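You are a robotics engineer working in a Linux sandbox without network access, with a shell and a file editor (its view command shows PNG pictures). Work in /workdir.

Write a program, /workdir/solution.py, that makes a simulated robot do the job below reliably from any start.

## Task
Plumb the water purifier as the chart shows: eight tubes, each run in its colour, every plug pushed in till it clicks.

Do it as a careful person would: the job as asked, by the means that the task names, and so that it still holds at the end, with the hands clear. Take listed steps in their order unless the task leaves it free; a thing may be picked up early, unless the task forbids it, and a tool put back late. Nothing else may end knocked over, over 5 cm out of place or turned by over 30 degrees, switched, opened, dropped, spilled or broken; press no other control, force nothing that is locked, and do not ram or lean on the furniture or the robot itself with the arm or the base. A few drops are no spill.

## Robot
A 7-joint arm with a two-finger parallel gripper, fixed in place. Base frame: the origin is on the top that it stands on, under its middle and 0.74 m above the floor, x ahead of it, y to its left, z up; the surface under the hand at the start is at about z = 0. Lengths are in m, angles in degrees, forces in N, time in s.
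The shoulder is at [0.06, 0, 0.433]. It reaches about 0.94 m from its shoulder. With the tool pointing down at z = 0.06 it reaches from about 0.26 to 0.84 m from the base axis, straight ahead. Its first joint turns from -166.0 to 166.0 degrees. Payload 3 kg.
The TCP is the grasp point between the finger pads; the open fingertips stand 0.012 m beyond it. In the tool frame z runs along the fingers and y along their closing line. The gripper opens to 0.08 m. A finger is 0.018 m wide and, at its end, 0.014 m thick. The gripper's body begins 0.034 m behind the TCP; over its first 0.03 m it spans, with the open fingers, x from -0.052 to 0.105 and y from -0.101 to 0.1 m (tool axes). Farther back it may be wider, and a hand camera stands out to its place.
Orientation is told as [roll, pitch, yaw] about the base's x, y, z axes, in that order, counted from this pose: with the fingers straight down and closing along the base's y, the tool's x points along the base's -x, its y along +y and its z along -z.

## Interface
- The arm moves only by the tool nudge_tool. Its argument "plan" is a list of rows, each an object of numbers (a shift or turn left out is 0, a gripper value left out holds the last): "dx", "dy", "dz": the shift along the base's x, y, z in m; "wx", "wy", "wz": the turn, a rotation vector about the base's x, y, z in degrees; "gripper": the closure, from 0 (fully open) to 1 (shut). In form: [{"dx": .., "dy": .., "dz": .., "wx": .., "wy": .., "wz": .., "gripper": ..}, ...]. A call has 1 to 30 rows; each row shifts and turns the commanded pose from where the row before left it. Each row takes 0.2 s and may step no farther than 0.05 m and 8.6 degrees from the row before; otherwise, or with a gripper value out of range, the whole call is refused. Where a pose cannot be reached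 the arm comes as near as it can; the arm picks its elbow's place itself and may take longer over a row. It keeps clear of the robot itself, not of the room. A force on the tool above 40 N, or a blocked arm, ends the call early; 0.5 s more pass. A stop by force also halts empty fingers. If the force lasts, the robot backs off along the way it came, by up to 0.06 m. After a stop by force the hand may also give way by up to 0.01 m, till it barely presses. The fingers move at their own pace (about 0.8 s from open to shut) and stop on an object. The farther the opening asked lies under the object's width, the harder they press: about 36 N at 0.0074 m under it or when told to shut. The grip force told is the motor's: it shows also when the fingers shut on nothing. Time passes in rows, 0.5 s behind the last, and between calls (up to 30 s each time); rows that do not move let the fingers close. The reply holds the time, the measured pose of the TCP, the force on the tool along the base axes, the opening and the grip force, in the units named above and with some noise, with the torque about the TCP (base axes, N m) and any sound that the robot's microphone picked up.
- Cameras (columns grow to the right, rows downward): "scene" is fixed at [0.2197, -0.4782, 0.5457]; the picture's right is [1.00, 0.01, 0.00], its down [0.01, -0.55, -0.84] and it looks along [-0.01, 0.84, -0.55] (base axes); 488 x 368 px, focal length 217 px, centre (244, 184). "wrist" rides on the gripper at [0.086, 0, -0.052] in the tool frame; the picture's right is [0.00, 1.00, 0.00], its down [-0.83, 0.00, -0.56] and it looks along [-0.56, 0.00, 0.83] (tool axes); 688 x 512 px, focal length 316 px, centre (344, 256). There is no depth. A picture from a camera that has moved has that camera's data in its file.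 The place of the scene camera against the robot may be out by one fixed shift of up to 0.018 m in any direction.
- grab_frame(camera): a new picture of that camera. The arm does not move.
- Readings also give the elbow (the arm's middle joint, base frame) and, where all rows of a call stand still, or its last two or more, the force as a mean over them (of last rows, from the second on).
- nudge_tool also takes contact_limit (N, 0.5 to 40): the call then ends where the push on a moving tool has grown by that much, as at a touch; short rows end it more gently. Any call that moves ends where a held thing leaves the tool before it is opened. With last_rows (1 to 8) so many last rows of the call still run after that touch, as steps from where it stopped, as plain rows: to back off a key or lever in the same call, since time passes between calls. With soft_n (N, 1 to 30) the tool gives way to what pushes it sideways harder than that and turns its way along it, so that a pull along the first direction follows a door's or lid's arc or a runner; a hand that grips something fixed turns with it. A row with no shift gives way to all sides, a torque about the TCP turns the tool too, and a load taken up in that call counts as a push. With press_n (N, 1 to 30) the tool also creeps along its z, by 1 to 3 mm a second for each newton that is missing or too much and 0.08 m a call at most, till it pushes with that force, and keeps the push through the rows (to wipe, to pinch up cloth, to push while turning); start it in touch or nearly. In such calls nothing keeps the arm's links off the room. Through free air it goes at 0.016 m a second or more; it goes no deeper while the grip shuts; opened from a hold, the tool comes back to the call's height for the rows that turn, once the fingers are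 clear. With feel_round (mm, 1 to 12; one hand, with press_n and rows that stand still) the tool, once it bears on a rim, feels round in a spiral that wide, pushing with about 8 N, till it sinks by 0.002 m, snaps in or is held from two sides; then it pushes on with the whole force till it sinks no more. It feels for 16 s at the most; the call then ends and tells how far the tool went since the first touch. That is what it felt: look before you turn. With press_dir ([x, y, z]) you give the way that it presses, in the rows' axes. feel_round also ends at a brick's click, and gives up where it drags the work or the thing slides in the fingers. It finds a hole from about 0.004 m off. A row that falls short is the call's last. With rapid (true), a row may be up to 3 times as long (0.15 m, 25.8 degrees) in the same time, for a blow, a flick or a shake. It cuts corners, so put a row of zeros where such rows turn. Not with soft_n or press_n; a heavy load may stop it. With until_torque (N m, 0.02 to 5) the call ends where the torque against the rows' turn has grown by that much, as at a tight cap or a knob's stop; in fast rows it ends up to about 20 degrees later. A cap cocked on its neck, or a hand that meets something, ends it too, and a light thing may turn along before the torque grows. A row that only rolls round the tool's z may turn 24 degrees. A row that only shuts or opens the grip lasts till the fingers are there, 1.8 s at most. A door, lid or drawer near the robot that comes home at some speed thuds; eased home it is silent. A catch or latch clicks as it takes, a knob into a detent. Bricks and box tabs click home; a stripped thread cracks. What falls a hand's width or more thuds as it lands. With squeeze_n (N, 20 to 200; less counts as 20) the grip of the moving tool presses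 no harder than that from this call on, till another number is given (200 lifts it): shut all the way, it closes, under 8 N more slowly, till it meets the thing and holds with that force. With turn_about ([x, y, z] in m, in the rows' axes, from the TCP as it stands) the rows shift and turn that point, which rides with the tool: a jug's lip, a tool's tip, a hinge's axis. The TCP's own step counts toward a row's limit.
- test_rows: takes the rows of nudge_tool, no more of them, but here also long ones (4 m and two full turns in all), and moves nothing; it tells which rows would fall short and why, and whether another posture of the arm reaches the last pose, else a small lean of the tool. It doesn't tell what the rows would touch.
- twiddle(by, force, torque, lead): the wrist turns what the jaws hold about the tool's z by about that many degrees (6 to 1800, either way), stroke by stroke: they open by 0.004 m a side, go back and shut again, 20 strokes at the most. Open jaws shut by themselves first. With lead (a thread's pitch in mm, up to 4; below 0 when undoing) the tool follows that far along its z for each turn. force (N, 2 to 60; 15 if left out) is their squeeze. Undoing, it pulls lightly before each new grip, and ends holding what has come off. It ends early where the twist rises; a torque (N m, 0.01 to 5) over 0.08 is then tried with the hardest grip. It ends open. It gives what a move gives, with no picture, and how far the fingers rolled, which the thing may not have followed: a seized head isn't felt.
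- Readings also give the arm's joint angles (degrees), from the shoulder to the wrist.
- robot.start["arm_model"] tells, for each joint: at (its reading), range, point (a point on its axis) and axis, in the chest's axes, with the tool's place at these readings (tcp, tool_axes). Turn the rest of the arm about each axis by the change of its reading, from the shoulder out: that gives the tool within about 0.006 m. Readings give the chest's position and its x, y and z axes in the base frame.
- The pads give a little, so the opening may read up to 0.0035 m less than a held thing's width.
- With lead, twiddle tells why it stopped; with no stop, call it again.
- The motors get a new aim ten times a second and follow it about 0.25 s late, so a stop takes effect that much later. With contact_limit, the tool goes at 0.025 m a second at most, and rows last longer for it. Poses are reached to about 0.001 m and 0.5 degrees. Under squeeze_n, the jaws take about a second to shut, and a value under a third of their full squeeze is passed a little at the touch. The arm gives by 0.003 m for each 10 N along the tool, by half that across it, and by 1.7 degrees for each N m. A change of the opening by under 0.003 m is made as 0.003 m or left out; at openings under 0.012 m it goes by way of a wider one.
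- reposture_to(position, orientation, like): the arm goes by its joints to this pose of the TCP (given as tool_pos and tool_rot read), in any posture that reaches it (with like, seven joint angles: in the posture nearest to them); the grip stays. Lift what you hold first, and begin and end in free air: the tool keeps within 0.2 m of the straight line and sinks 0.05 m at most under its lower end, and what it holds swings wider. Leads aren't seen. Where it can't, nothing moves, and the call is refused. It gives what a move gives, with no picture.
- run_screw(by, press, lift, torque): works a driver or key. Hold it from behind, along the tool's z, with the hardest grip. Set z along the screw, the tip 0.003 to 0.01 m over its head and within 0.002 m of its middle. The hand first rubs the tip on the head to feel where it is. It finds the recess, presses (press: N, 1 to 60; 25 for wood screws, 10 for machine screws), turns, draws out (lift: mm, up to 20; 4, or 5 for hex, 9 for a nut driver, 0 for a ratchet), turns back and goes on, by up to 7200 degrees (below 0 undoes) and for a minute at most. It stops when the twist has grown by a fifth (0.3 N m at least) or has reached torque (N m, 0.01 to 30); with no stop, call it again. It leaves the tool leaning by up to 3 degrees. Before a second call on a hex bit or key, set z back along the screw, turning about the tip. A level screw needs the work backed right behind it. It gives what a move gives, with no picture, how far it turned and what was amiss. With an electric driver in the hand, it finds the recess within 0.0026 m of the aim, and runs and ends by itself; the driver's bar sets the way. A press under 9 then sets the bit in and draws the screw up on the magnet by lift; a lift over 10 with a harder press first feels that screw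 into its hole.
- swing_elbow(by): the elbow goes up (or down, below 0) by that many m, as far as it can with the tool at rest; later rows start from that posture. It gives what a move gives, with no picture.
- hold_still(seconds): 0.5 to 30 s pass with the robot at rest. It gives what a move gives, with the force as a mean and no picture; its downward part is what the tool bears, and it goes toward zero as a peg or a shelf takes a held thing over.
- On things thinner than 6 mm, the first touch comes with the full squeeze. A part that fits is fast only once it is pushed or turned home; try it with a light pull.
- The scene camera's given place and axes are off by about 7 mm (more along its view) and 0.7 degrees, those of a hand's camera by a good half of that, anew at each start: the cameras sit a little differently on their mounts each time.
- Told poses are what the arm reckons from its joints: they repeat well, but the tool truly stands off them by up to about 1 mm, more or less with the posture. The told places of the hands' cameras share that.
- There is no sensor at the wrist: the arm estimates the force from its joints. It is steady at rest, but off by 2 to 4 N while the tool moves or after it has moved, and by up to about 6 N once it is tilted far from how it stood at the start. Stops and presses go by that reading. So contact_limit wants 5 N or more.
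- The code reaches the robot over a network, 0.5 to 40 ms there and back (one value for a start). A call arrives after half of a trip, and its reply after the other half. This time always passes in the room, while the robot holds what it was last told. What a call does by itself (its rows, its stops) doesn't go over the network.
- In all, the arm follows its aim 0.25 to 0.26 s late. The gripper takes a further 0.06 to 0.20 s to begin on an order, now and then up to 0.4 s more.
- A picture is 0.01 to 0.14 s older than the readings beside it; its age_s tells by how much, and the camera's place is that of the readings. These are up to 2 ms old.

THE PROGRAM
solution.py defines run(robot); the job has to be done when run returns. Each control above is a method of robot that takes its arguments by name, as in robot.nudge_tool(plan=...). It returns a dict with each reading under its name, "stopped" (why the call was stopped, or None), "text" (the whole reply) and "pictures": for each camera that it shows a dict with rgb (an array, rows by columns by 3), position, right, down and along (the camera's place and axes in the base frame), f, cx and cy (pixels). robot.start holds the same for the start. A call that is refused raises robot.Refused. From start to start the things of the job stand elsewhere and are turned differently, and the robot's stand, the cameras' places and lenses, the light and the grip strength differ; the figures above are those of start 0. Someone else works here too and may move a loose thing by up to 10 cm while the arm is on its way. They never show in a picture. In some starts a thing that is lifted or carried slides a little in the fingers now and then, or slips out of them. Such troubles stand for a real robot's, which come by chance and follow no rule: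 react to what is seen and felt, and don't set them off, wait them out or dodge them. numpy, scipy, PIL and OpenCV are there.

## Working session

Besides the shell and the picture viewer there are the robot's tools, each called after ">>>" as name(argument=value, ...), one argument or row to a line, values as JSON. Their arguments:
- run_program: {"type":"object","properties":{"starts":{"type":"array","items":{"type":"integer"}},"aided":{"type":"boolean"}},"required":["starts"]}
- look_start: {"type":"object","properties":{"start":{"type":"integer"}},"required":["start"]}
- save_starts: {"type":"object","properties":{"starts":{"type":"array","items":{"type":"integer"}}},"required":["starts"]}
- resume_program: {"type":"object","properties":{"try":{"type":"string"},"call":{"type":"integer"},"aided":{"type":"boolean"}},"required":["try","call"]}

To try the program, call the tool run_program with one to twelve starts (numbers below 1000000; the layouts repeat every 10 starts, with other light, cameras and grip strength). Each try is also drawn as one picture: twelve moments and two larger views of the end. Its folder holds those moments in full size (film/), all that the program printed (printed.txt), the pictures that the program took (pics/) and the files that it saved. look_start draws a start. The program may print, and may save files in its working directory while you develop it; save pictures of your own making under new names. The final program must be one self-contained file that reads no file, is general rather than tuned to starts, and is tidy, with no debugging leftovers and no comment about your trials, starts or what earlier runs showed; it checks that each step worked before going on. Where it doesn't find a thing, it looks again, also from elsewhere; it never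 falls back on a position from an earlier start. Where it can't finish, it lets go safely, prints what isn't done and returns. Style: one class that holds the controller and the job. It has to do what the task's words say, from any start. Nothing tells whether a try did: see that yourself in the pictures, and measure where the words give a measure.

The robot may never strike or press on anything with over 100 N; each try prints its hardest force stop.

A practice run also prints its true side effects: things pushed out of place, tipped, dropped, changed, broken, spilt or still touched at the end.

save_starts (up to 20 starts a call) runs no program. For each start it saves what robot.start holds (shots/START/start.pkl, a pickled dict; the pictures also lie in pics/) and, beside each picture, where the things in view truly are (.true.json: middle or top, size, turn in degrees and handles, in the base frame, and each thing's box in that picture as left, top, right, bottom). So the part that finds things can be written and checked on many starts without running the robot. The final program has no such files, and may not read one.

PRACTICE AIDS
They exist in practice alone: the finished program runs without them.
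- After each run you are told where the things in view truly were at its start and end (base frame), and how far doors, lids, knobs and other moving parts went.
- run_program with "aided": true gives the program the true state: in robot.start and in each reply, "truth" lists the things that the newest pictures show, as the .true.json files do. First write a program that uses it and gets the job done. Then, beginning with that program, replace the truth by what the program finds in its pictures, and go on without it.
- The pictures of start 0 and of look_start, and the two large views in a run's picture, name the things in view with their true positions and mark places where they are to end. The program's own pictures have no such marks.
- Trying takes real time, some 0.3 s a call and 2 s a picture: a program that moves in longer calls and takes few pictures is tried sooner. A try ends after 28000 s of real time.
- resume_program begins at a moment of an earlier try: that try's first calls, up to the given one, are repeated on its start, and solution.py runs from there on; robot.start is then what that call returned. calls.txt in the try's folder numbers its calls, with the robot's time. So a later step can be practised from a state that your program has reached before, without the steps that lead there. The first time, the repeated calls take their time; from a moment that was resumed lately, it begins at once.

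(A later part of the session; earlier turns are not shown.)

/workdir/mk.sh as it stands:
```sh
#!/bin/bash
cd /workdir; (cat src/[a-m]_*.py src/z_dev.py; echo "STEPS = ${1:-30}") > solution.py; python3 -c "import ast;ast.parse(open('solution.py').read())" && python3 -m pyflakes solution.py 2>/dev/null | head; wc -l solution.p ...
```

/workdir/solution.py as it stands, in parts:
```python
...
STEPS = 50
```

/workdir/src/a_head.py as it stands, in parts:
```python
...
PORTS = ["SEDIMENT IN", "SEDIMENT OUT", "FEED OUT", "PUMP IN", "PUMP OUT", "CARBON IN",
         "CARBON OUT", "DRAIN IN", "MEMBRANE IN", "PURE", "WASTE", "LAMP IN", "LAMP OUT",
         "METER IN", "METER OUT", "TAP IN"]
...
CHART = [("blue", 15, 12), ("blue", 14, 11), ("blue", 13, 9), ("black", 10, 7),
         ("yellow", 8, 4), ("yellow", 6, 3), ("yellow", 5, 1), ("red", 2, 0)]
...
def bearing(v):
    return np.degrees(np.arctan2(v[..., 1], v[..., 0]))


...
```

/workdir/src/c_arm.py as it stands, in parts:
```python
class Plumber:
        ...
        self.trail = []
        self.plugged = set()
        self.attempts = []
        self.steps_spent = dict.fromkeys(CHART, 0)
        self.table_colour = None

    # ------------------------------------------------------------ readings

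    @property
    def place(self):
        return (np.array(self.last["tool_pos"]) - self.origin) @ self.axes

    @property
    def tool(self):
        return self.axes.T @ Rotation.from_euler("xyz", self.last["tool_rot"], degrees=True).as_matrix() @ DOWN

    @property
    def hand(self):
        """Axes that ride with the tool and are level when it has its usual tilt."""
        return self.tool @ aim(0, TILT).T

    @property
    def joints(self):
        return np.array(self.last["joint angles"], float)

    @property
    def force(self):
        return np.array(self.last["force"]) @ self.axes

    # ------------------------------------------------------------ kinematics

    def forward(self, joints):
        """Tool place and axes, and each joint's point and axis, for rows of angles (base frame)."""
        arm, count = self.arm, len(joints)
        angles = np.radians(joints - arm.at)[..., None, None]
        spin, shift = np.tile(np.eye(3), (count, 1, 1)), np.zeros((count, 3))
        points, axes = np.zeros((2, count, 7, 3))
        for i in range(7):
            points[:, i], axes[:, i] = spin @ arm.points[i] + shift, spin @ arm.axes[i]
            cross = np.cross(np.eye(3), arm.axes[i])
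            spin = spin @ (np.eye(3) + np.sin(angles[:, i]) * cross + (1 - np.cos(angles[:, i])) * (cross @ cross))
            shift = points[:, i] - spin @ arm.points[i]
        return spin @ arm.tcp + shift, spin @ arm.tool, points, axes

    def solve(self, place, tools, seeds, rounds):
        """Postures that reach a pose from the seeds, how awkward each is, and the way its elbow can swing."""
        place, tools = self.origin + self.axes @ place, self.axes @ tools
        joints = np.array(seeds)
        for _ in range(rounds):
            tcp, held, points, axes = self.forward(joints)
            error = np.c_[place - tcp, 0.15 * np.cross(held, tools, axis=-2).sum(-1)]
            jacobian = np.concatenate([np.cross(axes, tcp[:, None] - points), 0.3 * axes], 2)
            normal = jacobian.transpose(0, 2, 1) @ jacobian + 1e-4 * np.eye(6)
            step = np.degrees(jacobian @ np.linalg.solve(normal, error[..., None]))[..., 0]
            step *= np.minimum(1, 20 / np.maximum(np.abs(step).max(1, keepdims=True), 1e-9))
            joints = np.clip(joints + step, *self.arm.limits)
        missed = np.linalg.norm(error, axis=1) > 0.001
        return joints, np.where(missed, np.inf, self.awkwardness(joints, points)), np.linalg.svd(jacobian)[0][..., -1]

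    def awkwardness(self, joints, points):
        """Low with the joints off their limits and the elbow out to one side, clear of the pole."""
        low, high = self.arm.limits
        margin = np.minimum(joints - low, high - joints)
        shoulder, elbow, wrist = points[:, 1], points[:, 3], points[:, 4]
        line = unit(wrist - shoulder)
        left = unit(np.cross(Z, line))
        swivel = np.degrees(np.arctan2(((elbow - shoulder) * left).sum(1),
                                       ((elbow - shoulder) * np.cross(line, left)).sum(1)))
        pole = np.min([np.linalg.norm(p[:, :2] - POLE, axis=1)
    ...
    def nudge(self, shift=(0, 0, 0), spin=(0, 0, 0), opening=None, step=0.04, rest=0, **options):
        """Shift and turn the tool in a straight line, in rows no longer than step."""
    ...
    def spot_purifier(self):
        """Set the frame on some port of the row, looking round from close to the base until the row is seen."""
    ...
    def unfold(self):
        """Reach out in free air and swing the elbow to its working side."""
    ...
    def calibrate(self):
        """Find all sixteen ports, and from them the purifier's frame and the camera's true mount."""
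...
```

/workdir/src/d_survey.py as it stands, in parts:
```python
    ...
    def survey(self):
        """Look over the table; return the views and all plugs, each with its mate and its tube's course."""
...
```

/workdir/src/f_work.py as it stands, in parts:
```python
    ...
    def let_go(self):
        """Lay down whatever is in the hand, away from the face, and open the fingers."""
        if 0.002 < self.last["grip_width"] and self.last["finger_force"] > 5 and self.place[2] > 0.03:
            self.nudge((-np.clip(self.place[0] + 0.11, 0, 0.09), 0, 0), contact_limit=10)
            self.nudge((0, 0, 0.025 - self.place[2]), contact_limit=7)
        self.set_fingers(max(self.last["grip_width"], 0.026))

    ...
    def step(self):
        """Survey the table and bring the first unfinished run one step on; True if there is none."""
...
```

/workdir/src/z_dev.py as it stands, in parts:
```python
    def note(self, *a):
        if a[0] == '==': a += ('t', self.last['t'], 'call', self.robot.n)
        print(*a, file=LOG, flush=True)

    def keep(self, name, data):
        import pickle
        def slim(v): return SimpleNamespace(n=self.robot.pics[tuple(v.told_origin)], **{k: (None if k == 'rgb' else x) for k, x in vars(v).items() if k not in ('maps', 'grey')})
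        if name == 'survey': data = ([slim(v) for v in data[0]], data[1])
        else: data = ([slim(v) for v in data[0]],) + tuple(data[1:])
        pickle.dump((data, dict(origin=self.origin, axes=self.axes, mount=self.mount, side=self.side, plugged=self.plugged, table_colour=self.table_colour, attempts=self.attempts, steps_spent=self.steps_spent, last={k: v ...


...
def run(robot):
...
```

```bash
cd /workdir && cat src/f_work.py
```

```text
    # ------------------------------------------------------------ taking and laying down

    def reachable(self, grasps):
        """The first of the grasps that the arm can get to, with the route to the pose over it."""
        tried, routes = [], 0
        for grasp in grasps:
            if routes == 10 or len(tried) == 80:
                return
            if not any(np.abs(grasp.tool - other.tool).max() < 0.02
                       and np.abs(grasp.place - other.place).max() < 0.01 for other in tried):
                tried.append(grasp)
                if self.strain(grasp.place, grasp.tool) < 8:
                    routes += 1
                    steps, bottom = self.way_to(grasp.place + HOVER * Z, grasp.tool, [(grasp.place, grasp.tool)])
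                    if steps:
                        yield grasp, steps, bottom

    def close_on(self, grasp):
        """Come down round the thing from above and grip it."""
        self.set_fingers(grasp.opening)
        self.settle(np.r_[grasp.place[:2], grasp.place[2] + 0.03], grasp.tool, 0.0007)
        self.slide_to(grasp.place, step=0.005, contact_limit=7)
        self.note('down', ((self.place - grasp.place) * 1000).round(1), bool(self.last['stopped']))
        if self.place[2] > grasp.place[2] + 0.003:
            raise Trouble("something was under the hand")
        self.set_fingers(0)
        if not grasp.width - 0.0036 < self.last["grip_width"] < grasp.width + 0.001:
            raise Trouble(f"the fingers closed to {self.last['grip_width']} m")

    def pick(self, views, plugs, plug):
        """Take a plug for plugging in; returns its pose in the hand, or None if it cannot be taken so."""
        grasp, steps, _ = next(self.reachable(self.plug_grasps(plugs, plug)), (None, None, None))
        if not grasp:
            return None
        self.follow(steps)
        close = self.look_down()
        views = sorted(seeing(views, plug.centre), key=lambda view: np.linalg.norm(view.origin - plug.centre))[:3]
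        seen = fit_plug([close, close] + views, plug.colour, plug.pose, [0.0015, 0.0015, 0.001, 3, 5], self.random, 10)
        likeness = plug_likeness([close], plug.colour, seen.pose[None])[0]
        self.note('relook', plug.pose, ((seen.pose - plug.pose) * [1000, 1000, 1000, 1, 1]).round(1), round(likeness, 2))
        if likeness < 0.35:
            raise Trouble("the plug is not where it was")
        plug.pose, plug.centre, plug.axis = seen.pose, seen.centre, seen.axis
        grasp, steps, _ = next(self.reachable(self.plug_grasps(plugs, plug)), (None, None, None))
        if not grasp:
            return None
        if np.abs(steps[-1].joints - self.joints).max() > 12:
            self.follow(steps)
        self.note('grasp', round(grasp.cost, 2), round(grasp.opening, 4), 'skew', round(wrapped(bearing(-grasp.tool[:, 0]) - plug.pose[3])), 'tilt', round(np.degrees(np.arccos(-grasp.tool[2, 2]))))
        self.close_on(grasp)
        centre, axis = (plug.centre - self.place) @ self.hand, plug.axis @ self.hand
        return np.array([np.hypot(*centre[:2]), 0, centre[2], 0, np.degrees(np.arcsin(axis[2]))])

    def hauls(self, place, tool, side, goal, goal_tool, landing, station):
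        """Ways to lift a loose tube till it hangs clear, and to land its far plug at y = landing.

        The tube is held `station` behind its near plug and bends round to `side`; the highest way comes first.
        """
        shrink = max(0.65, 1 - 1.5 * station)
        hang, touch, rest = (0.06, 0.31, 0.16) if station < COLLET else (-0.03, 0.25 * shrink, 0.12 * shrink)
        rise_y, drop_y = place[1] - 0.04 * side, landing - side * hang
        for top, ahead, turned in product((HANG, HANG - 0.04, HANG - 0.1), (0, 0.04, 0.08), (0, 1)):
            top, drop_x = top * shrink, goal[0] + ahead
            rise_x = ahead + (place[0] if place[0] < -0.2 else -0.06)
            half = turn(rotation_between(tool, goal_tool), turned / 2) @ tool
            poses = [(place + [min(0, -0.06 - place[0]), 0, 0.04], tool),
                     (np.r_[np.clip(place[0], rise_x - ahead - 0.07, -0.065), rise_y, 0.2 * shrink], half),
                     (np.r_[rise_x, rise_y, top], goal_tool if turned else tool),
                     (np.r_[drop_x, drop_y, top], goal_tool),
                     (np.r_[goal[0] + ahead / 2, drop_y, min(top - 0.01, touch)], goal_tool),
                     (np.r_[goal[0], landing - side * min(0.12, side * (landing - goal[1])), rest], goal_tool)]
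            if abs(rise_x - drop_x) > 0.1:
                corner = np.r_[max(rise_x, drop_x), rise_y if rise_x < drop_x else drop_y, top]
                poses.insert(3, (corner, poses[2 if rise_x < drop_x else 3][1]))
            yield poses

    def shift(self, grasp, approach, route):
        """Grip a plug or tube, carry it along a route, set it down and let go of it."""
        self.follow(approach)
        self.close_on(grasp)
        self.carry(route[:-1])
        self.slide_to(route[-1].place, route[-1].tool, contact_limit=7)
        self.set_fingers(0.028)

    def laying_pose(self, grasp, share, *plugs_at):
        """The tool pose that lays a gripped tube down with its plugs so placed, turned by a share of the way."""
        point, yaw = resting_point(*plugs_at, grasp.station)
        return np.r_[point[:2], 0.02], turn(Z, share * wrapped(yaw - grasp.yaw)) @ grasp.tool

    def park(self, plugs, tube, spots):
        """Lift a loose tube clear of the others and lay it down in one of the spots."""
        grasps = self.loose_grasps(plugs, tube) + self.loose_grasps(plugs, tube.mate)
        self.attempts += [(tube.centre, "move"), (tube.mate.centre, "move")]
        for grasp, approach, bottom in self.reachable(sorted(grasps, key=lambda grasp: grasp.cost)):
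            side = curl(grasp.plug)
            for share, (cost, spot, _) in product((1, 0.5), spots):
                centre, landing = [spot, spot + WIDTH * Y][::int(side)]
                place, tool = self.laying_pose(grasp, share, centre, 0, landing, 0)
                for poses in self.hauls(grasp.place, grasp.tool, side, place, tool, landing[1], grasp.station):
                    route = self.route(poses + [(place + 0.03 * Z, tool), (place, tool)], bottom)
                    if route:
                        self.note('PARK', tube.colour, grasp.plug.pose, 'st', round(grasp.station, 3), 'g', round(grasp.cost, 1), 'to', centre[:2], 'c', round(cost, 1), 'top', round(poses[2][0][2], 2), share)
                        self.attempts.append((spot, "lay"))
                        return self.shift(grasp, approach, route)
        raise Trouble("no way was found to move the tube")

    def relocate(self, plugs, plug, port):
        """Lift the open end of a begun run clear of the other tubes and lay it where it can be taken."""
        spots, grasps = self.free_spots(plugs, plug, port), self.loose_grasps(plugs, plug)
        self.attempts.append((plug.centre, "move"))
        for grasp, approach, bottom in self.reachable(grasps):
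            slack = 0.9 * (TUBE_STEPS * TUBE_STEP + COLLET - grasp.station)
            for share, (cost, spot, yaw) in product((1, 0.5), spots):
                place, tool = self.laying_pose(grasp, share, spot, yaw, plug.mate.centre, 0)
                poses = []
                for over, held in ((np.r_[min(grasp.place[0], -0.06), grasp.place[1]], grasp.tool),
                                   ((place + 2.5 * grasp.station * (spot - place))[:2], tool)):
                    leash = np.sqrt(max(0.001, slack ** 2 - np.sum((over - plug.mate.course[0, :2]) ** 2)))
                    poses.append((np.r_[over, min(0.07 + 0.85 * grasp.station, PORT_HEIGHT + leash)], held))
                route = self.route(poses + [(place + 0.03 * Z, tool), (place, tool)], bottom)
                if route:
                    self.note('MOVE', plug.pose, 'st', round(grasp.station, 3), 'g', round(grasp.cost, 1), 'to', spot[:2], yaw, 'c', round(cost, 1), share)
                    self.attempts.append((spot, "lay"))
                    return self.shift(grasp, approach, route)
        raise Trouble("no way was found to move the plug")

    def let_go(self):
        """Lay down whatever is in the hand, away from the face, and open the fingers."""
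        if 0.002 < self.last["grip_width"] and self.last["finger_force"] > 5 and self.place[2] > 0.03:
            self.nudge((-np.clip(self.place[0] + 0.11, 0, 0.09), 0, 0), contact_limit=10)
            self.nudge((0, 0, 0.025 - self.place[2]), contact_limit=7)
        self.set_fingers(max(self.last["grip_width"], 0.026))

    # ------------------------------------------------------------ plugging in

    def pose_for(self, grip, tip, roll):
        """The tool pose that puts the held plug's tip at a place, square to the face."""
        hand = turn(X, roll) @ turn(Y, grip[4]) @ turn(Z, -grip[3])
        return tip - hand @ (grip[:3] + TIP * direction(*grip[3:])), hand @ aim(0, TILT)

    def tip(self, grip):
        return self.place + self.hand @ (grip[:3] + TIP * direction(*grip[3:]))

    def bring(self, grip, plug, port, landing):
        """Carry the held plug to its port; returns the roll about its axis with which the arm reaches it.

        If the tube's far plug is to land somewhere else than it lies, the tube is lifted clear on the way.
        """
        for roll in (0, 8, -8, 15, -15, 20, -20):
            place, tool = self.pose_for(grip, port_place(port) + SHOWING, roll)
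            ending = [(place + [-0.01, 0, 0.02], tool), (place, tool), (place + 0.035 * X, tool)]
            if max(self.strain(*pose) for pose in ending) > 8:
                continue
            x, y, z = self.place
            ways = [[(np.r_[min(x, max(x - 0.02, back)), y, z + 0.03], self.tool),
                     (np.r_[min(x, back), y, height], self.tool), (np.r_[back, place[1], height], tool)]
                    for back, height in ((-0.085, CARRY), (-0.06, CARRY + 0.02))]
            if landing is not None and (abs(plug.mate.centre[1] - landing) > 0.04 or plug.mate.centre[0] < -0.16
                                        or abs(wrapped(plug.pose[3])) > 45):
                ways = [*self.hauls(self.place, self.tool, curl(plug), place, tool, landing, 0), *ways]
            for poses in ways:
                steps = self.route(poses + ending, plain=2)
                if steps:
                    self.note('bring', roll, 'top', round(poses[2][0][2], 2))
                    self.carry(steps[:-1])
                    return roll
        raise Trouble("the port is out of reach")

    def sight(self, grip, port, roll):
        """Hold the plug before the port's dark hole and measure both: (grip, the hole's place)."""
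        hole = port_place(port)
        for _ in range(3):
            views = []
            for rise in (0.005, -0.005, 0):
                self.settle(*self.pose_for(grip, hole + SHOWING + rise * Z, roll), 0.002)
                views.append(self.look())
            shift, rims = port_shift(views[-1], port)
            seen, (collet, *band, shoulder) = find_grip(views, self.place, self.hand, grip)
            self.note('sight', (shift * 1000).round(1), np.round(rims, 1), (seen * [1000, 1000, 1000, 1, 1]).round(1), np.round([collet, *band, shoulder], 1), 'diff', ((seen - grip) * [1000, 1000, 1000, 1, 1]).round(1))
            self.keep('sight', (views, self.place, self.hand, grip, port))
            if sum(rims) > 0.7:
                hole = port_place(port) + shift
            if collet < 0.4 or seen[4] < -9:
                raise Trouble("the plug does not sit well in the hand")
            moved = np.linalg.norm(self.tip(seen) - self.tip(grip))
            grip = seen
            if shoulder > 0.6 and moved < 0.006:
                break
        return grip, hole

    def enter(self, grip, hole, roll):
        """Feel the tip into the hole, trying round its measured place; True once it is in."""
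        for dy, dz in ((0, 0), (0, 1.2), (0, -1.2), (1.2, 0), (-1.2, 0)):
            self.settle(*self.pose_for(grip, hole + np.array([-3, dy, dz]) / 1000, roll))
            self.nudge(0.012 * X, step=0.001, contact_limit=10)
            depth = self.tip(grip)[0] - hole[0]
            self.note('enter', dy, dz, round(depth * 1000, 1), self.force.round(1))
            if depth > 0.0045:
                return True
            self.nudge(-(depth + 0.004) * X)
        return False

    def push_home(self, grip, hole):
        """Push the plug on until it clicks, or as far as the hand has room to; True if it clicked."""
        left = hole[0] + TIP - SHOULDER - self.tip(grip)[0]
        room = self.hand_clearance(self.place + left * X, self.tool, 0.015) + 0.004
        self.nudge((left + (0.009 if room > 0 else min(room, -0.003))) * X, step=0.001, rest=2)
        clicked = "snap" in self.last["text"]
        self.note('push', clicked, round(room * 1000, 1), round((self.tip(grip)[0] - hole[0]) * 1000, 1), self.force.round(1), bool(self.last['stopped']))
        self.nudge(max(-0.008, min(0, self.force[0] / 2700)) * X)
        return clicked

    def plug_in(self, views, plugs, plug, port, landing=None):
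        """Take a plug and push it home in its port; False if it cannot be taken as it lies."""
        self.attempts.append((plug.centre, "pick"))
        grip = self.pick(views, plugs, plug) if self.misfortune(plug.centre, "pick") % 3 else None
        if grip is None:
            return False
        roll = self.bring(grip, plug, port, landing)
        for _ in range(2):
            grip, hole = self.sight(grip, port, roll)
            if self.enter(grip, hole, roll):
                break
        else:
            raise Trouble("the plug did not find the hole")
        off_middle = grip[1]
        clicked = self.push_home(grip, hole)
        for _ in range(2):
            if clicked:
                break
            depth = min(self.tip(grip)[0] - hole[0], 0.011)
            self.set_fingers(0.024)
            grip = GOOD_GRIP + [0.001, 0, 0, 0, -3]
            self.settle(*self.pose_for(grip, hole + depth * X, roll), 0.0007)
            self.set_fingers(0)
            clicked = self.push_home(grip, hole)
        if not clicked:
            raise Trouble("the plug did not click")
        self.plugged.add(port)
        self.attempts = []
        self.set_fingers(0.026)
        self.recentre(off_middle)
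        return True

    # ------------------------------------------------------------ the job

    def uncover(self, views, plugs, tube):
        """The tube itself or, if loose tubes lie on it, the uppermost of them."""
        for _ in range(2):
            tube = next((other for other in loose_tubes(plugs)
                         if other is not tube and overlap(views, other, tube) > 0), tube)
        return tube

    def begin_run(self, views, plugs, runs):
        """Clear a tube out of the next run's way, or lay the run's tube ready, or plug in its first end."""
        move = self.opening_move(views, plugs, runs[0])
        self.note('==', move.plug.colour, '->', move.port, 'found', len(plugs), 'cert', round(move.plug.certainty), 'like', round(move.plug.likeness, 2))
        patient = self.steps_spent[runs[0]] <= 8
        for tube in move.in_way if patient else ():
            tube = self.uncover(views, plugs, tube)
            if tube is not move.plug and tube is not move.plug.mate:
                spots = self.parking_spots(plugs, tube, runs[1:] or runs, move.zone)
                if spots and spots[0][0] < 5 and self.misfortune(tube.centre, "move") < 3:
                    return self.park(plugs, tube, spots)
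        tube = move.plug if curl(move.plug) > 0 else move.plug.mate
        untangle = patient and move.plug.hooked and self.misfortune(tube.centre, "move") < 2
        if untangle or not self.plug_in(views, plugs, move.plug, move.port, move.landing):
            self.park(plugs, tube, self.parking_spots(plugs, tube, runs, None))

    def finish_run(self, views, plugs, runs):
        """Plug in the open end of a begun run, or move it to where it can be taken."""
        _, *ports = runs[0]
        plug = next(plug.mate for plug in plugs if plug.port in ports)
        port = sum(ports) - plug.mate.port
        self.note('==', plug.colour, '=>', port, 'found', len(plugs), 'cert', round(plug.certainty), 'like', round(plug.likeness, 2))
        sure = plug.certainty > max(6, 14 - 2 * self.steps_spent[runs[0]])
        if not (sure and self.plug_in(views, plugs, plug, port)):
            tube = self.uncover(views, plugs, plug)
            if tube is plug or self.misfortune(tube.centre, "move") > 1:
                self.relocate(plugs, plug, port)
            else:
                self.park(plugs, tube, self.parking_spots(plugs, tube, runs, (port_y(ports[0]), port_y(ports[1]) + 0.05)))

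    def step(self):
        """Survey the table and bring the first unfinished run one step on; True if there is none."""
        views, plugs = self.survey()
        self.keep('survey', (views, plugs))
        runs = [run for run in CHART if not self.plugged >= set(run[1:])]
        if not runs:
            return True
        self.steps_spent[runs[0]] += 1
        try:
            (self.finish_run if self.plugged & set(runs[0][1:]) else self.begin_run)(views, plugs, runs)
        except Trouble as trouble:
            self.note('TROUBLE', trouble)
            self.let_go()
        return False

    def work(self):
        self.spot_purifier()
        self.unfold()
        self.calibrate()
        self.note('frame', self.origin @ self.axes, bearing(self.axes[:, 0]), self.mount, self.last['t'])
        self.plumb()

    def plumb(self):
        for _ in range(STEPS):
            try:
                if self.step():
                    break
            except Trouble as trouble:
                self.note('TROUBLE2', trouble)
```

```bash
cd /workdir && cat src/b_see.py
```

```text
# ---------------------------------------------------------------- plugs and tubes

def ramp(value, start, end):
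    return np.clip((value - start) / (end - start), 0, 1)


def classify(view, table_colour, hidden):
    """Add maps to the view that tell how much each pixel is table, white or a tube's colour."""
    rgb = cv2.GaussianBlur((view.rgb / table_colour * [0.82, 1, 0.84]).astype(np.float32), (0, 0), 0.6)
    level = rgb.mean(-1)
    redder, bluer = ((rgb[..., k] - rgb[..., 1]) / (level + 0.1) for k in (0, 2))
    maps = {"red": ramp(redder, 0.15, 0.55) * ramp(bluer, -0.45, -0.3),
            "yellow": ramp(bluer, -0.22, -0.5) * ramp(redder, -0.04, 0.08) * ramp(redder, 0.65, 0.5),
            "blue": ramp(bluer, 0.05, 0.35) * ramp(redder, 0.05, -0.05)}
    plain = np.clip(1 - sum(maps.values()), 0, 1)
    green = plain * ramp(redder, -0.04, -0.11) * ramp(bluer, -0.02, -0.09)
    light = level * (cv2.blur(green, (41, 41)) + 0.03) / (cv2.blur(level * green, (41, 41)) + 0.025)
    maps["black"] = (plain - green) * ramp(light, 1.1, 0.75) + 0.5 * green * ramp(light, 0.6, 0.4)
    maps["white"] = (plain - green) * ramp(light, 0.9, 1.4)
    maps["table"] = green
    view.maps = {name: np.where(hidden, np.nan, image).astype(np.float32) for name, image in maps.items()}
    return view


def plug_pattern():
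    """Sample points of a plug's looks: along, across and up in m, then the weights of white and colour."""
    rows = []

    def add(stations, radius, shares, white, colour):
        for station, share in product(stations, shares):
            rows.append((station, radius * share, radius * np.sqrt(max(0, 1 - share ** 2)), white, colour))

    add((13, 17, 20.5), 4, (-0.6, 0, 0.6), 1, 0)
    add((4.5, 0, -4.5, -9), 7.5, (-0.8, -0.4, 0, 0.4, 0.8), 1, 0)
    add((-12.5, -14.5), 7.5, (-0.7, -0.3, 0.3, 0.7), -1, 1.5)
    add((-18,), 7.5, (-0.7, -0.3, 0.3, 0.7), 2, -1)
    add((-24.5,), 6, (-0.6, 0, 0.6), -1, 1.5)
    add((-31, -36), 3.2, (0,), -1, 2)
    add((14, 19), 6.5, (-1, 1), -1.5, 0)
    add((3, -6, -18), 9.5, (-1, 1), -1, 0)
    add((28,), 2, (-1, 1), -1, 0)
    pattern = np.array(rows) * [0.001, 0.001, 0.001, 1, 1]
    pattern[:, 3:] /= np.maximum(pattern[:, 3:], 0).sum()
    return pattern


PATTERN = plug_pattern()


def direction(yaw, pitch):
    yaw, pitch = np.radians(yaw), np.radians(pitch)
    return np.stack([np.cos(yaw) * np.cos(pitch), np.sin(yaw) * np.cos(pitch), np.sin(pitch)], -1)


def plug_likeness(views, colour, poses):
    """How well a plug fits the views at each pose (x, y, z, yaw, pitch): 1 at best."""
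    centres, axes = poses[:, :3], direction(poses[:, 3], poses[:, 4])
    total, count = np.zeros(len(poses)), np.full(len(poses), 1e-6)
    for view in views:
        across = unit(np.cross(view.origin - centres, axes))
        frames = np.stack([axes, across, np.cross(axes, across)], 1)
        points = centres[:, None] + PATTERN[:, :3] @ frames
        fit = (sample(view, view.maps["white"], points) * PATTERN[:, 3]
               + sample(view, view.maps[colour], points) * PATTERN[:, 4])
        total += np.nansum(fit, 1)
        count += np.isfinite(fit) @ np.maximum(PATTERN[:, 3:], 0).sum(1)
    return total / np.maximum(count, 0.9)


def seeing(views, point):
    """The views in which a point shows."""
    return [view for view in views if np.isfinite(sample(view, view.maps["table"], point[None])[0])]


def new_plug(colour, pose, likeness, port=None):
    return SimpleNamespace(colour=colour, pose=pose, centre=pose[:3], axis=direction(*pose[3:]),
                           likeness=likeness, port=port, mate=None, course=None, certainty=0)


def fit_plug(views, colour, pose, spread, random, rounds=7):
    """The plug that fits the views best near a pose, found by a shrinking random search."""
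    for share in np.geomspace(1, 0.15, rounds):
        poses = pose + random.normal(size=(60, 5)) * spread * share
        poses[0] = pose
        lowest = 0.0072 + 0.012 * np.abs(np.sin(np.radians(poses[:, 4])))
        poses[:, 2] = np.maximum(poses[:, 2], lowest)
        likeness = plug_likeness(views, colour, poses)
        merit = likeness - 1.0 * (poses[:, 2] - 0.0072)
        pose = poses[np.argsort(-merit)[:6]].mean(0)
    return new_plug(colour, pose, plug_likeness(views, colour, pose[None])[0])


def plug_hints(view):
    """Rough poses of plugs in one view, each with its likeness and colour."""
    white = cv2.GaussianBlur(np.nan_to_num(view.maps["white"]), (0, 0), 3)
    white += 1e-4 * cv2.GaussianBlur(white, (0, 0), 3)
    rows, cols = np.nonzero((white == cv2.dilate(white, np.ones((7, 7)))) & (white > 0.5))
    spots = at_height(view, np.c_[cols, rows].astype(float), 0.0075)
    in_front = (spots[:, 0] < -0.004) | ((np.abs(spots[:, 1]) > 0.42) & (spots[:, 0] < 0.1))
    hints = []
    for spot in spots[in_front & (np.linalg.norm(spots[:, :2] - view.origin[:2], axis=1) < 0.4)]:
        trials = grid(np.arange(0, 360, 15), [-0.003, 0.002, 0.006], [0])
        poses = np.c_[spot + direction(trials[:, 0], trials[:, 2]) * trials[:, 1:2], trials[:, ::2]]
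        for colour in COLOURS:
            likeness = plug_likeness([view], colour, poses)
            hints.append((likeness.max(), colour, poses[likeness.argmax()], view))
        hints[-4:] = [max(hints[-4:], key=lambda hint: hint[0])]
    return [hint for hint in hints if hint[0] > 0.4]


def spine(plug):
    """Points along the axis of a plug's body."""
    return plug.centre + np.outer(np.linspace(-0.022, 0.006, 8), plug.axis)


def gap(points, others):
    return cdist(points, others).min()


def same_plug(views, plug, other):
    """Whether two finds overlap, in space or in most of the views."""
    apart = [gap(*(unit(spine(p) - view.origin) for p in (plug, other))) * np.linalg.norm(plug.centre - view.origin)
             for view in views]
    return gap(spine(plug), spine(other)) < 0.008 or np.mean(apart) < 0.006


def find_plugs(views, seated, random):
    """All loose plugs that the views show."""
    plugs = []
    hints = sorted((hint for view in views for hint in plug_hints(view)), key=lambda hint: -hint[0])
    for _, colour, pose, view in hints:
        ray = unit(pose[:3] - view.origin)
        if any(np.linalg.norm(np.cross(plug.centre - view.origin, ray)) < 0.009 for plug in plugs + seated):
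            continue
        watchers = seeing(views, pose[:3])
        trials = grid(np.arange(0, 0.055, 0.003), [-30, -15, 0, 15, 30], [0])
        poses = np.c_[pose[:3] + trials[:, :1] * ray / ray[2], np.full(len(trials), pose[3]), trials[:, 1]]
        pose = poses[(plug_likeness(watchers, colour, poses) - trials[:, 0] - 0.001 * np.abs(trials[:, 1])).argmax()]
        plug = fit_plug(watchers, colour, pose, [0.002, 0.002, 0.002, 7, 7], random)
        if plug.likeness > 0.5 and not any(same_plug(watchers, plug, other) for other in plugs + seated):
            plugs.append(plug)
    return plugs


def tube_misfit(views, colour, points):
    """How unlike the middle of a tube of this colour each point looks: 0 at best, about 2 on bare table."""
    total, count = np.full(len(points), 0.08), np.full(len(points), 0.1)
    for view in views:
        if ("trail", colour) not in view.maps:
            maps = view.maps
            likeness = 0.88 * maps[colour] + 0.25 * np.clip(1 - maps["table"] - maps[colour], 0, 1)
            maps["trail", colour] = -np.log(0.12 + cv2.GaussianBlur(likeness, (0, 0), 2.5))
        misfit = sample(view, view.maps["trail", colour], points)
        total += np.nan_to_num(misfit)
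        count += np.isfinite(misfit)
    return total / count


def trace(views, plug, steps):
    """Likely courses of a plug's tube over so many steps: their points and their costs."""
    bends = grid([-34, -27, -20, -14, -9, -4, 0, 4, 9, 14, 20, 27, 34], [-18, -8, 0, 8, 18], [0])[:, :2]
    paths, aheads = (plug.centre - COLLET * plug.axis)[None, None], -plug.axis[None]
    costs, last_bend = np.zeros(1), np.zeros((1, 2))
    views = [view for view in views if np.linalg.norm(view.origin[:2] - plug.centre[:2]) < 0.5]
    for step in range(steps):
        parent, bend = np.divmod(np.arange(len(costs) * len(bends)), len(bends))
        bend, lefts = bends[bend], unit(np.cross(Z, aheads))
        frames = np.stack([aheads, lefts, np.cross(aheads, lefts)], 1)
        points = paths[parent, -1] + TUBE_STEP * (direction(*bends.T) @ frames).reshape(-1, 3)
        points[:, 2] = np.maximum(points[:, 2], 0.003)
        heading = unit(points - paths[parent, -1])
        jerk = (bend - last_bend[parent]) ** 2 @ [0.002, 0.001] if step > 1 else 0
        usual = 24 * ramp(abs(step - TUBE_STEPS // 2), 6, 2), 0
        total = (costs[parent] + tube_misfit(views, plug.colour, points) + 2 * points[:, 2]
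                 + (np.abs(bend) - usual) ** 2 @ [0.0008, 0.0003] + jerk)
        order = np.argsort(total)
        states = np.c_[points, bearing(heading)][order]
        keep = order[np.unique(np.concatenate([
            np.sort(np.unique((states // cell) @ [1e9, 1e6, 1e3, 1], return_index=True)[1])[:150]
            for cell in ([0.003, 0.003, 0.005, 12], [0.006, 0.006, 1, 12], [0.016, 0.016, 1, 40])]))]
        paths = np.concatenate([paths[parent[keep]], points[keep, None]], 1)
        aheads, costs, last_bend = heading[keep], total[keep], bend[keep]
    return paths, costs


def join(one, other):
    """The best way to join two half courses into one tube: its cost and its points."""
    (paths, costs), (other_paths, other_costs) = one, other
    ends, other_ends = paths[:, -1, None], other_paths[None, :, -1]
    ahead, other_ahead = unit(ends - paths[:, -2, None]), unit(other_ends - other_paths[None, :, -2])
    step, way = other_ends - ends, unit(ahead - other_ahead)
    along = (step * way).sum(-1)
    aside = (step ** 2).sum(-1) - along ** 2
    kink = np.degrees(np.arccos(np.clip(-(ahead * other_ahead).sum(-1), -1, 1)))
    total = (costs[:, None] + other_costs + (along / 0.005) ** 2 + aside / 0.003 ** 2
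             + (np.maximum(kink - 25, 0) / 10) ** 2)
    first, second = np.unravel_index(total.argmin(), total.shape)
    return total.min(), np.vstack([paths[first], other_paths[second, -2::-1]])


def matchings(ends):
    """Every way to pair the ends off; an end may also stay single."""
    if not ends:
        yield []
        return
    for mate in ends:
        for rest in matchings([end for end in ends[1:] if end != mate]):
            yield [(ends[0], mate)] + rest


def pair_up(views, plugs, count):
    """Sort plugs of one colour into at most count tubes.

    Each plug that belongs to a tube gets its mate, the tube's course, whether its leg is hooked under the
    mate's and, as certainty, how much worse any pairing without that mate would fit the views.
    """
    halves = [trace(views, plug, TUBE_STEPS // 2) for plug in plugs]
    joins = {}
    for i, j in combinations(range(len(plugs)), 2):
        ports = {plugs[i].port, plugs[j].port}
        settled = any(plug.mate for plug in (plugs[i], plugs[j]))
        if plugs[i].mate is plugs[j] or (None in ports and not settled):
            joins[i, j] = join(halves[i], halves[j])
    options = []
    for matching in matchings(list(range(len(plugs)))):
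        pairs = [(i, j) for i, j in matching if i != j]
        singles = [plugs[i] for i, j in matching if i == j]
        if len(pairs) <= count and all(pair in joins for pair in pairs) and not any(p.mate for p in singles):
            shared = sum(np.maximum((cdist(joins[a][1], joins[b][1]).min(1) < 0.0045).sum() - 3, 0)
                         for a, b in combinations(pairs, 2))
            cost = sum(joins[pair][0] for pair in pairs) + shared + sum(80 * p.likeness ** 3 for p in singles)
            options.append((cost, pairs))
    best, pairs = min(options)
    for i, j in pairs:
        certainty = min([cost for cost, others in options if (i, j) not in others], default=np.inf) - best
        for plug, mate, course in ((plugs[i], plugs[j], joins[i, j][1]), (plugs[j], plugs[i], joins[i, j][1][::-1])):
            plug.mate, plug.course, plug.certainty, plug.cost = mate, course, certainty, joins[i, j][0]
    singles = sorted((plug for plug in plugs if not plug.mate), key=lambda plug: -plug.likeness)
    stand_ins = [hidden_mate(views, plug) for plug in singles[:count - len(pairs)]]
    paired = [plug for plug in plugs + stand_ins if plug.mate]
    for plug in paired:
        plug.misfit = tube_misfit(views, plug.colour, plug.course)
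        plug.hooked = overlap(views, plug, plug.mate) < 0
    return paired


def hidden_mate(views, plug):
    """Give a plug whose mate does not show a stand-in for it, at the far end of its tube."""
    paths, costs = trace(views, plug, TUBE_STEPS)
    course = paths[costs.argmin()]
    axis = unit(course[-1] - course[-3])
    mate = new_plug(plug.colour, np.r_[course[-1] + COLLET * axis, bearing(axis), 0], 0)
    plug.mate, plug.course, mate.mate, mate.course = mate, course, plug, course[::-1]
    return mate


def curl(plug):
    """1 if the tube bends round to the plug's left, -1 if to its right."""
    return -np.copysign(1, wrapped(np.diff(bearing(np.diff(plug.course[::2], axis=0)))).sum())


def resting_point(centre, yaw, mate_centre, mate_yaw, station):
    """Where a point, `station` behind a plug's middle, rests with the two plugs so placed, and its yaw there."""
    axis, mate_axis = direction(yaw, 0), direction(mate_yaw, 0)
    start, end = centre - COLLET * axis, mate_centre - COLLET * mate_axis
    t = np.linspace(0, 1, 60)[:, None]
    for reach in np.arange(0.1, 0.3, 0.005):
        curve = np.vstack([centre, (1 - t) ** 2 * ((1 + 2 * t) * start - 3 * t * reach * axis)
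                           + t ** 2 * ((3 - 2 * t) * end - 3 * (1 - t) * reach * mate_axis)])
        lengths = np.cumsum(np.linalg.norm(np.diff(curve, axis=0), axis=1))
        if lengths[-1] > COLLET + TUBE_STEPS * TUBE_STEP:
            break
    k = np.searchsorted(lengths, station)
    along = unit(curve[k] - curve[k + 1])
    return curve[k + 1] + (lengths[k] - station) * along, bearing(along)


def centre_line(plug):
    """Points about a millimetre apart from tip to tip of a tube, and which of them lie in its plugs."""
    knots = np.vstack([plug.centre + TIP * plug.axis, plug.course, plug.mate.centre + TIP * plug.mate.axis])
    lengths = np.r_[0, np.cumsum(np.linalg.norm(np.diff(knots, axis=0), axis=1))]
    along = np.linspace(0, lengths[-1], 470)
    points = np.stack([np.interp(along, lengths, column) for column in knots.T], 1)
    return points, (along < lengths[1] + 0.004) | (along > lengths[-2] - 0.004)


def interruption(views, line, at):
    """How much the looks of a tube change about one point of its centre line."""
    points, in_plug = line
    if in_plug[at]:
        return 0.3
    points = points[(np.abs(np.arange(len(points)) - at) < 15) & ~in_plug]
    changes = []
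    for view in sorted(seeing(views, points[0]), key=lambda view: np.linalg.norm(view.origin - points[0]))[:3]:
        seen = np.stack([sample(view, view.rgb[..., k].astype(np.float32), points, 0) for k in range(3)], 1)
        seen = cv2.blur(np.log(seen + 30), (1, 3))
        changes.append(np.linalg.norm(seen - np.median(seen, 0), axis=1).max())
    return np.mean(changes) if changes else 0.3


def overlap(views, plug, other):
    """Above 0 if the plug's tube lies on the other's, below 0 if under it, and 0 if they do not cross."""
    line, other_line = centre_line(plug), centre_line(other)
    apart = cdist(line[0][:, :2], other_line[0][:, :2]) - 0.003 * np.add.outer(line[1], other_line[1])
    if other is plug.mate:
        apart = apart[:200, :200]
    votes = 0
    while apart.min() < 0.002:
        at, other_at = np.unravel_index(apart.argmin(), apart.shape)
        higher = line[0][at, 2] - other_line[0][other_at, 2]
        votes += interruption(views, other_line, other_at) - interruption(views, line, at) + 30 * higher
        apart[max(at - 25, 0):at + 25, max(other_at - 25, 0):other_at + 25] = 1
    return votes


# ---------------------------------------------------------------- the plug in the hand

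def spokes_at(degrees):
    """Directions round the x axis, counted from straight up."""
    return np.outer(np.sin(np.radians(degrees)), Y) + np.outer(np.cos(np.radians(degrees)), Z)


def fit_edges(view, images, outline, values, prior, spread, reach):
    """Adjust values till each part of an outline lies on rising edges of its image.

    Also tells, for each part, the share of its points that do.
    """
    for width in (reach, reach / 2):
        offsets = np.linspace(-width, width, 25)
        parts = outline(values)
        rise = np.gradient(np.vstack([sample(view, image, points[:, None] + offsets[:, None] * rising[:, None])
                                      for image, (points, rising) in zip(images, parts)]), offsets, axis=1)
        points, rising = np.concatenate(parts, 1)
        peak, good = subsample_peak(rise)
        good &= np.nan_to_num(rise).max(1) > 150
        found = project(view, points + np.interp(peak, np.arange(25), offsets)[:, None] * rising)
        normals = unit(project(view, points + 0.001 * rising) - project(view, points))

        def misfit(trial):
            errors = ((project(view, np.concatenate(outline(trial), 1)[0]) - found) * normals).sum(1)
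            return np.r_[errors * good, np.repeat((trial - prior) / spread, 9) / 4]

        fit = least_squares(misfit, values, loss="soft_l1", f_scale=0.5, x_scale=spread)
        values = fit.x
    fits = good & (np.abs(fit.fun[:len(good)]) < 0.9)
    return values, [part.mean() for part in np.split(fits, np.cumsum([len(part[0]) for part in parts])[:-1])]


def paleness(view):
    """An image that is high on white and low on black and on every colour."""
    return np.sqrt(cv2.GaussianBlur(view.rgb.min(-1).astype(np.float32), (0, 0), 0.8)) / 5


def port_shift(view, port):
    """How far from its expected place a port is seen, going by its rim and those of its neighbours."""
    top, whole = spokes_at(np.linspace(-35, 35, 17)), spokes_at(np.arange(0, 360, 12))
    rims = [(port, top)] + [(k, whole) for k in (port - 1, port + 1) if 0 <= k < len(PORTS)]
    shift, shares = fit_edges(view, [paleness(view)] * 3,
                              lambda shift: [(port_place(k) + shift + RING * spokes, spokes) for k, spokes in rims],
                              np.zeros(3), np.zeros(3), np.full(3, 0.0015), 0.0025)
    return shift, shares


def held_outline(grip):
    """Edges of a held plug seen from behind, in the hand's axes: collet, band and shoulder."""
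    axes = turn(Z, grip[3]) @ turn(Y, -grip[4])
    parts = []
    for station, radius, end, count, sign in ((-COLLET, 0.00585, 110, 31, 1), (-0.016, 0.0075, 50, 9, -1),
                                              (-0.011, 0.0075, 50, 9, 1), (SHOULDER, 0.0075, 45, 21, -1)):
        spokes = spokes_at(np.linspace(-end, end, count)) @ axes.T
        parts.append((grip[:3] + station * axes[:, 0] + radius * spokes, sign * spokes))
    return parts


def find_grip(views, place, hand, expected):
    """The pose of the held plug in the hand's axes, and the shares of its edges that fit.

    The views are taken with the hand at several heights, so what changes between them is background.
    """
    view = views[-1]
    view = SimpleNamespace(**{**vars(view), "origin": (view.origin - place) @ hand, "axes": hand.T @ view.axes})
    pales = [paleness(each) for each in views]
    pale = 1.5 * np.min(pales, 0) - 0.5 * np.max(pales, 0)
    rgb = cv2.GaussianBlur(np.mean([each.rgb for each in views], 0, np.float32), (0, 0), 0.6) / 80
    spokes = spokes_at(np.linspace(-110, 110, 23))
    start = expected[:3] - COLLET * direction(*expected[3:])
    centres = start + grid(np.arange(-9, 10, 3), np.arange(-3.6, 3.7, 0.4), np.arange(-9, 9, 0.3)) / 1000
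    inner, outer = (np.stack([sample(view, rgb[..., k], centres[:, None] + radius * spokes, 0) for k in range(3)], -1)
                    for radius in (0.0052, 0.0068))
    colours = np.median(inner, 1, keepdims=True)
    inner, outer = (np.minimum(np.linalg.norm(seen - colours, axis=-1), 0.5).mean(1) for seen in (inner, outer))
    best = (outer - 2 * inner - 5 * np.linalg.norm(centres - start, axis=1)).argmax()
    unlike = np.linalg.norm(rgb - colours[best], axis=-1)

    def contrast(grip):
        *band, (rim, inward) = held_outline(grip)[1:]
        edges = sum(np.minimum(sample(view, pale, points + 0.0003 * rising, 0)
                               - sample(view, pale, points - 0.0003 * rising, 0), 0.25).mean()
                    for points, rising in band)
        beyond = [sample(view, pale, rim - gap * inward, 0) for gap in (0.0005, 0.001, 0.002, 0.003)]
        return edges + (sample(view, pale, rim + 0.0004 * inward, 0) - np.mean(beyond, 0)).mean()

    grip = max((np.r_[centres[best] + COLLET * direction(0, pitch), 0, pitch] for pitch in np.arange(-12, 20, 0.5)),
               key=contrast)
    return fit_edges(view, [unlike, pale, pale, pale], held_outline, grip, np.r_[expected[0], grip[1:]],
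                     np.array([0.003, 0.0007, 0.004, 0.7, 5]), 0.0008)


# ---------------------------------------------------------------- room for the hand

def chain(plug):
    """Balls (x, y, z, radius) that fill a plug and its tube, and how far behind its middle each one lies."""
    stations = np.array([-0.018, -0.012, -0.002, 0.003, 0.008, 0.013, 0.018])
    balls = np.c_[plug.centre - np.outer(stations, plug.axis), np.where(stations < -0.01, 0.004, 0.0075)]
    tube = np.vstack([plug.course, (plug.course[1:] + plug.course[:-1]) / 2])
    along = np.r_[np.arange(len(plug.course)), np.arange(len(plug.course) - 1) + 0.5]
    return np.vstack([balls, np.c_[tube, np.full(len(tube), 0.0032)]]), np.r_[stations, COLLET + TUBE_STEP * along]


def clutter(plugs, plug):
    """Balls that fill everything on the table but a plug and its tube."""
    return np.vstack([np.zeros((0, 4))] + [chain(other)[0][:7 if other is plug.mate else None]
                                           for other in plugs if other is not plug])


def curtains(balls, place):
    """The balls near a place and copies of them below, since a hand that comes down must pass them."""
    balls = balls[np.linalg.norm(balls[:, :2] - place[:2], axis=1) < 0.05]
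    return np.vstack([balls[balls[:, 2] > drop] - [0, 0, drop, 0] for drop in np.arange(0, 0.08, 0.006)])


def ball_gap(balls, place, tool, low, high):
    """The least gap between balls and a box that is given in the tool frame."""
    return np.min(box_distance((balls[:, :3] - place) @ tool, low, high) - balls[:, 3], initial=0.02)


def finger_gap(balls, place, tool, opening):
    """The least gap between balls and the fingers, with the space between the fingers."""
    return min(ball_gap(balls, place, tool, [-0.009, -half, -0.05], [0.009, half, end])
               for half, end in ((opening / 2 + 0.014, 0.012), (opening / 2 + 0.018, -0.002)))


def camera_gap(balls, place, tool):
    """The least gap between the camera and balls, which give way until they lie on something."""
    low = np.c_[balls[:, :2], np.minimum(balls[:, 2], balls[:, 3] + 0.005), balls[:, 3]]
    return ball_gap(low, place, tool, [0.076, -0.014, -0.06], [0.092, 0.014, -0.035])


def cramped(space):
    """Cost of a gap: none from 6 mm on, 1 at a touch."""
    return np.maximum(0, 1 - space / 0.006) ** 2


def loose_tubes(plugs):
    """The tubes with neither end in a port, each given by its right plug."""
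    return [plug for plug in plugs if plug.port is None and plug.mate.port is None and curl(plug) > 0]


def intrudes(tube, zone):
    """Whether a tube lies where a loop between two places along the row would come down on it."""
    x, y, _ = centre_line(tube)[0].T
    return ((x > -0.22) & (y > zone[0]) & (y < zone[1])).sum() > 20
```

```bash
cd /workdir && cp -r src old/src_r36pre && python3 - <<'EOF'
import re
s = open('src/f_work.py').read()
i = s.index('    def step(self):')
s = s[:i] + '''    @property
    def open_runs(self):
        return [run for run in CHART if not self.plugged >= set(run[1:])]

    def advance(self, views, plugs):
        """Bring the first unfinished run one step on."""
        runs = self.open_runs
        self.steps_spent[runs[0]] += 1
        try:
            (self.finish_run if self.plugged & set(runs[0][1:]) else self.begin_run)(views, plugs, runs)
        except Trouble as trouble:
            self.note('TROUBLE', trouble)
            self.let_go()

    def locate(self):
        """Find the purifier and its ports, beginning anew if that fails."""
        for tries_left in (2, 1, 0):
            try:
                self.spot_purifier()
                self.unfold()
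                return self.calibrate()
            except Trouble as trouble:
                self.note('TROUBLE0', trouble)
                if not tries_left:
                    raise

    def plumb(self):
        """Survey the table and take one step, over and over, till a survey shows every port plugged."""
        for _ in range(STEPS):
            try:
                views, plugs = self.survey()
                self.keep('survey', (views, plugs))
                if not self.open_runs:
                    return
                self.advance(views, plugs)
            except Trouble as trouble:
                self.note('TROUBLE2', trouble)

    def work(self):
        """Do the job, end with the hand empty and clear, and tell what is not done."""
        try:
            self.locate()
            self.note('frame', self.origin @ self.axes, bearing(self.axes[:, 0]), self.mount, self.last['t'])
            self.plumb()
        except Trouble as trouble:
            print(f"Giving up: {trouble}.")
        finally:
            if self.place[2] < 0.15:
                self.let_go()
                self.nudge((-np.clip(self.place[0] + 0.08, 0, 0.06), 0, 0.18 - self.place[2]), contact_limit=15)
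            for colour, right, left in self.open_runs:
                print(f"Not done: the {colour} tube between {PORTS[left]} and {PORTS[right]}.")
'''
open('src/f_work.py', 'w').write(s)
EOF
./mk.sh 60; cat lg.py
```

```text
1676 solution.py
import sys,re,glob
# compact log: lg.py RUN [a:b] [x]
N=lambda l:[float(x) for x in re.findall(r'-?\d+\.?\d*(?:e-?\d+)?',l)]
for d in sorted(glob.glob('/workdir/runs/'+sys.argv[1])):
    out=[]; cur=None; ref=0; tail=[]
    for l in open(d+'/log.txt'):
        l=l.strip(); w=l.split()
        if not w: continue
        if w[0]=='==': cur=[f"{w[-1]} {w[1][:3]}{w[2][0]}{w[3]}"+(f" n{w[5]}" if w[5]!='16' else '')+(f" c{w[7]}" if float(w[7])<15 else '')+(f" l{w[9]}" if float(w[9])<.75 else '')]; out.append(cur)
        elif w[0]=='refused': ref+=1
        elif w[0] in('search','study','frame','down'): pass
        elif cur is None: tail.append(l[:120])
        elif w[0]=='relook': m=N(l); cur.append('@%.0f,%.0f,%.0f,%.0f°'%(m[0]*1e3,m[1]*1e3,m[2]*1e3,(m[3]+180)%360-180))
        elif w[0]=='grasp': float(w[1])>.5 and cur.append(f'g{w[1]}/{w[4]}/{w[6]}')
        elif w[0]=='bring': cur.append(('H' if float(w[3])>.35 else 'L' if float(w[3])<.11 else 'h'+w[3])+(f'r{w[1]}' if w[1]!='0' else ''))
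        elif w[0]=='sight': m=N(re.findall(r'\[([^\]]*)\]',l)[2]); cur.append('S%.0f,%.0f,%.0f'%(m[0],m[2],m[4]))
        elif w[0]=='enter': cur.append('e' if float(w[3])>4.5 else 'x')
        elif w[0]=='push': cur.append('OK' if w[1]=='True' else f"no({w[2]},{w[3]},{N(l.split('[')[1])[0]})")
        elif w[0] in('PARK','MOVE'): m=N(l); cur.append('%s %.0f,%.0f,%.0f,%.0f° st%.0f g%s to %.0f,%.0f '%('PARK '+w[1][:3] if w[0]=='PARK' else 'MOVE',m[0]*1e3,m[1]*1e3,m[2]*1e3,(m[3]+180)%360-180,m[5]*1e3,m[6],m[7]*1e3,m[8]*1e3)+' '.join(map('%g'.__mod__,m[9:])))
        elif len(cur)<25 and cur[-1]!=(t:='|'+l.replace('TROUBLE','T')[:60]): cur.append(t)
    print('#####',d.split('/')[-1],'steps',len(out),'refused',ref,*tail[-6:])
    a,b=(map(int,sys.argv[2].split(':')) if len(sys.argv)>2 else (0,99)); prev=None; k=0
    for c in out[a:b]:
        s=' '.join(c)
        if len(sys.argv)>3 and re.fullmatch(r'\d+ \S+ @\S+ (g\S+ )?\S+ S\S+ e OK',s): print(c[0].split()[1],end=' '); continue
        if prev==s.split(' ',1)[1]: print('"',end=''); continue
        prev=s.split(' ',1)[1]; print(s)
    print()
```

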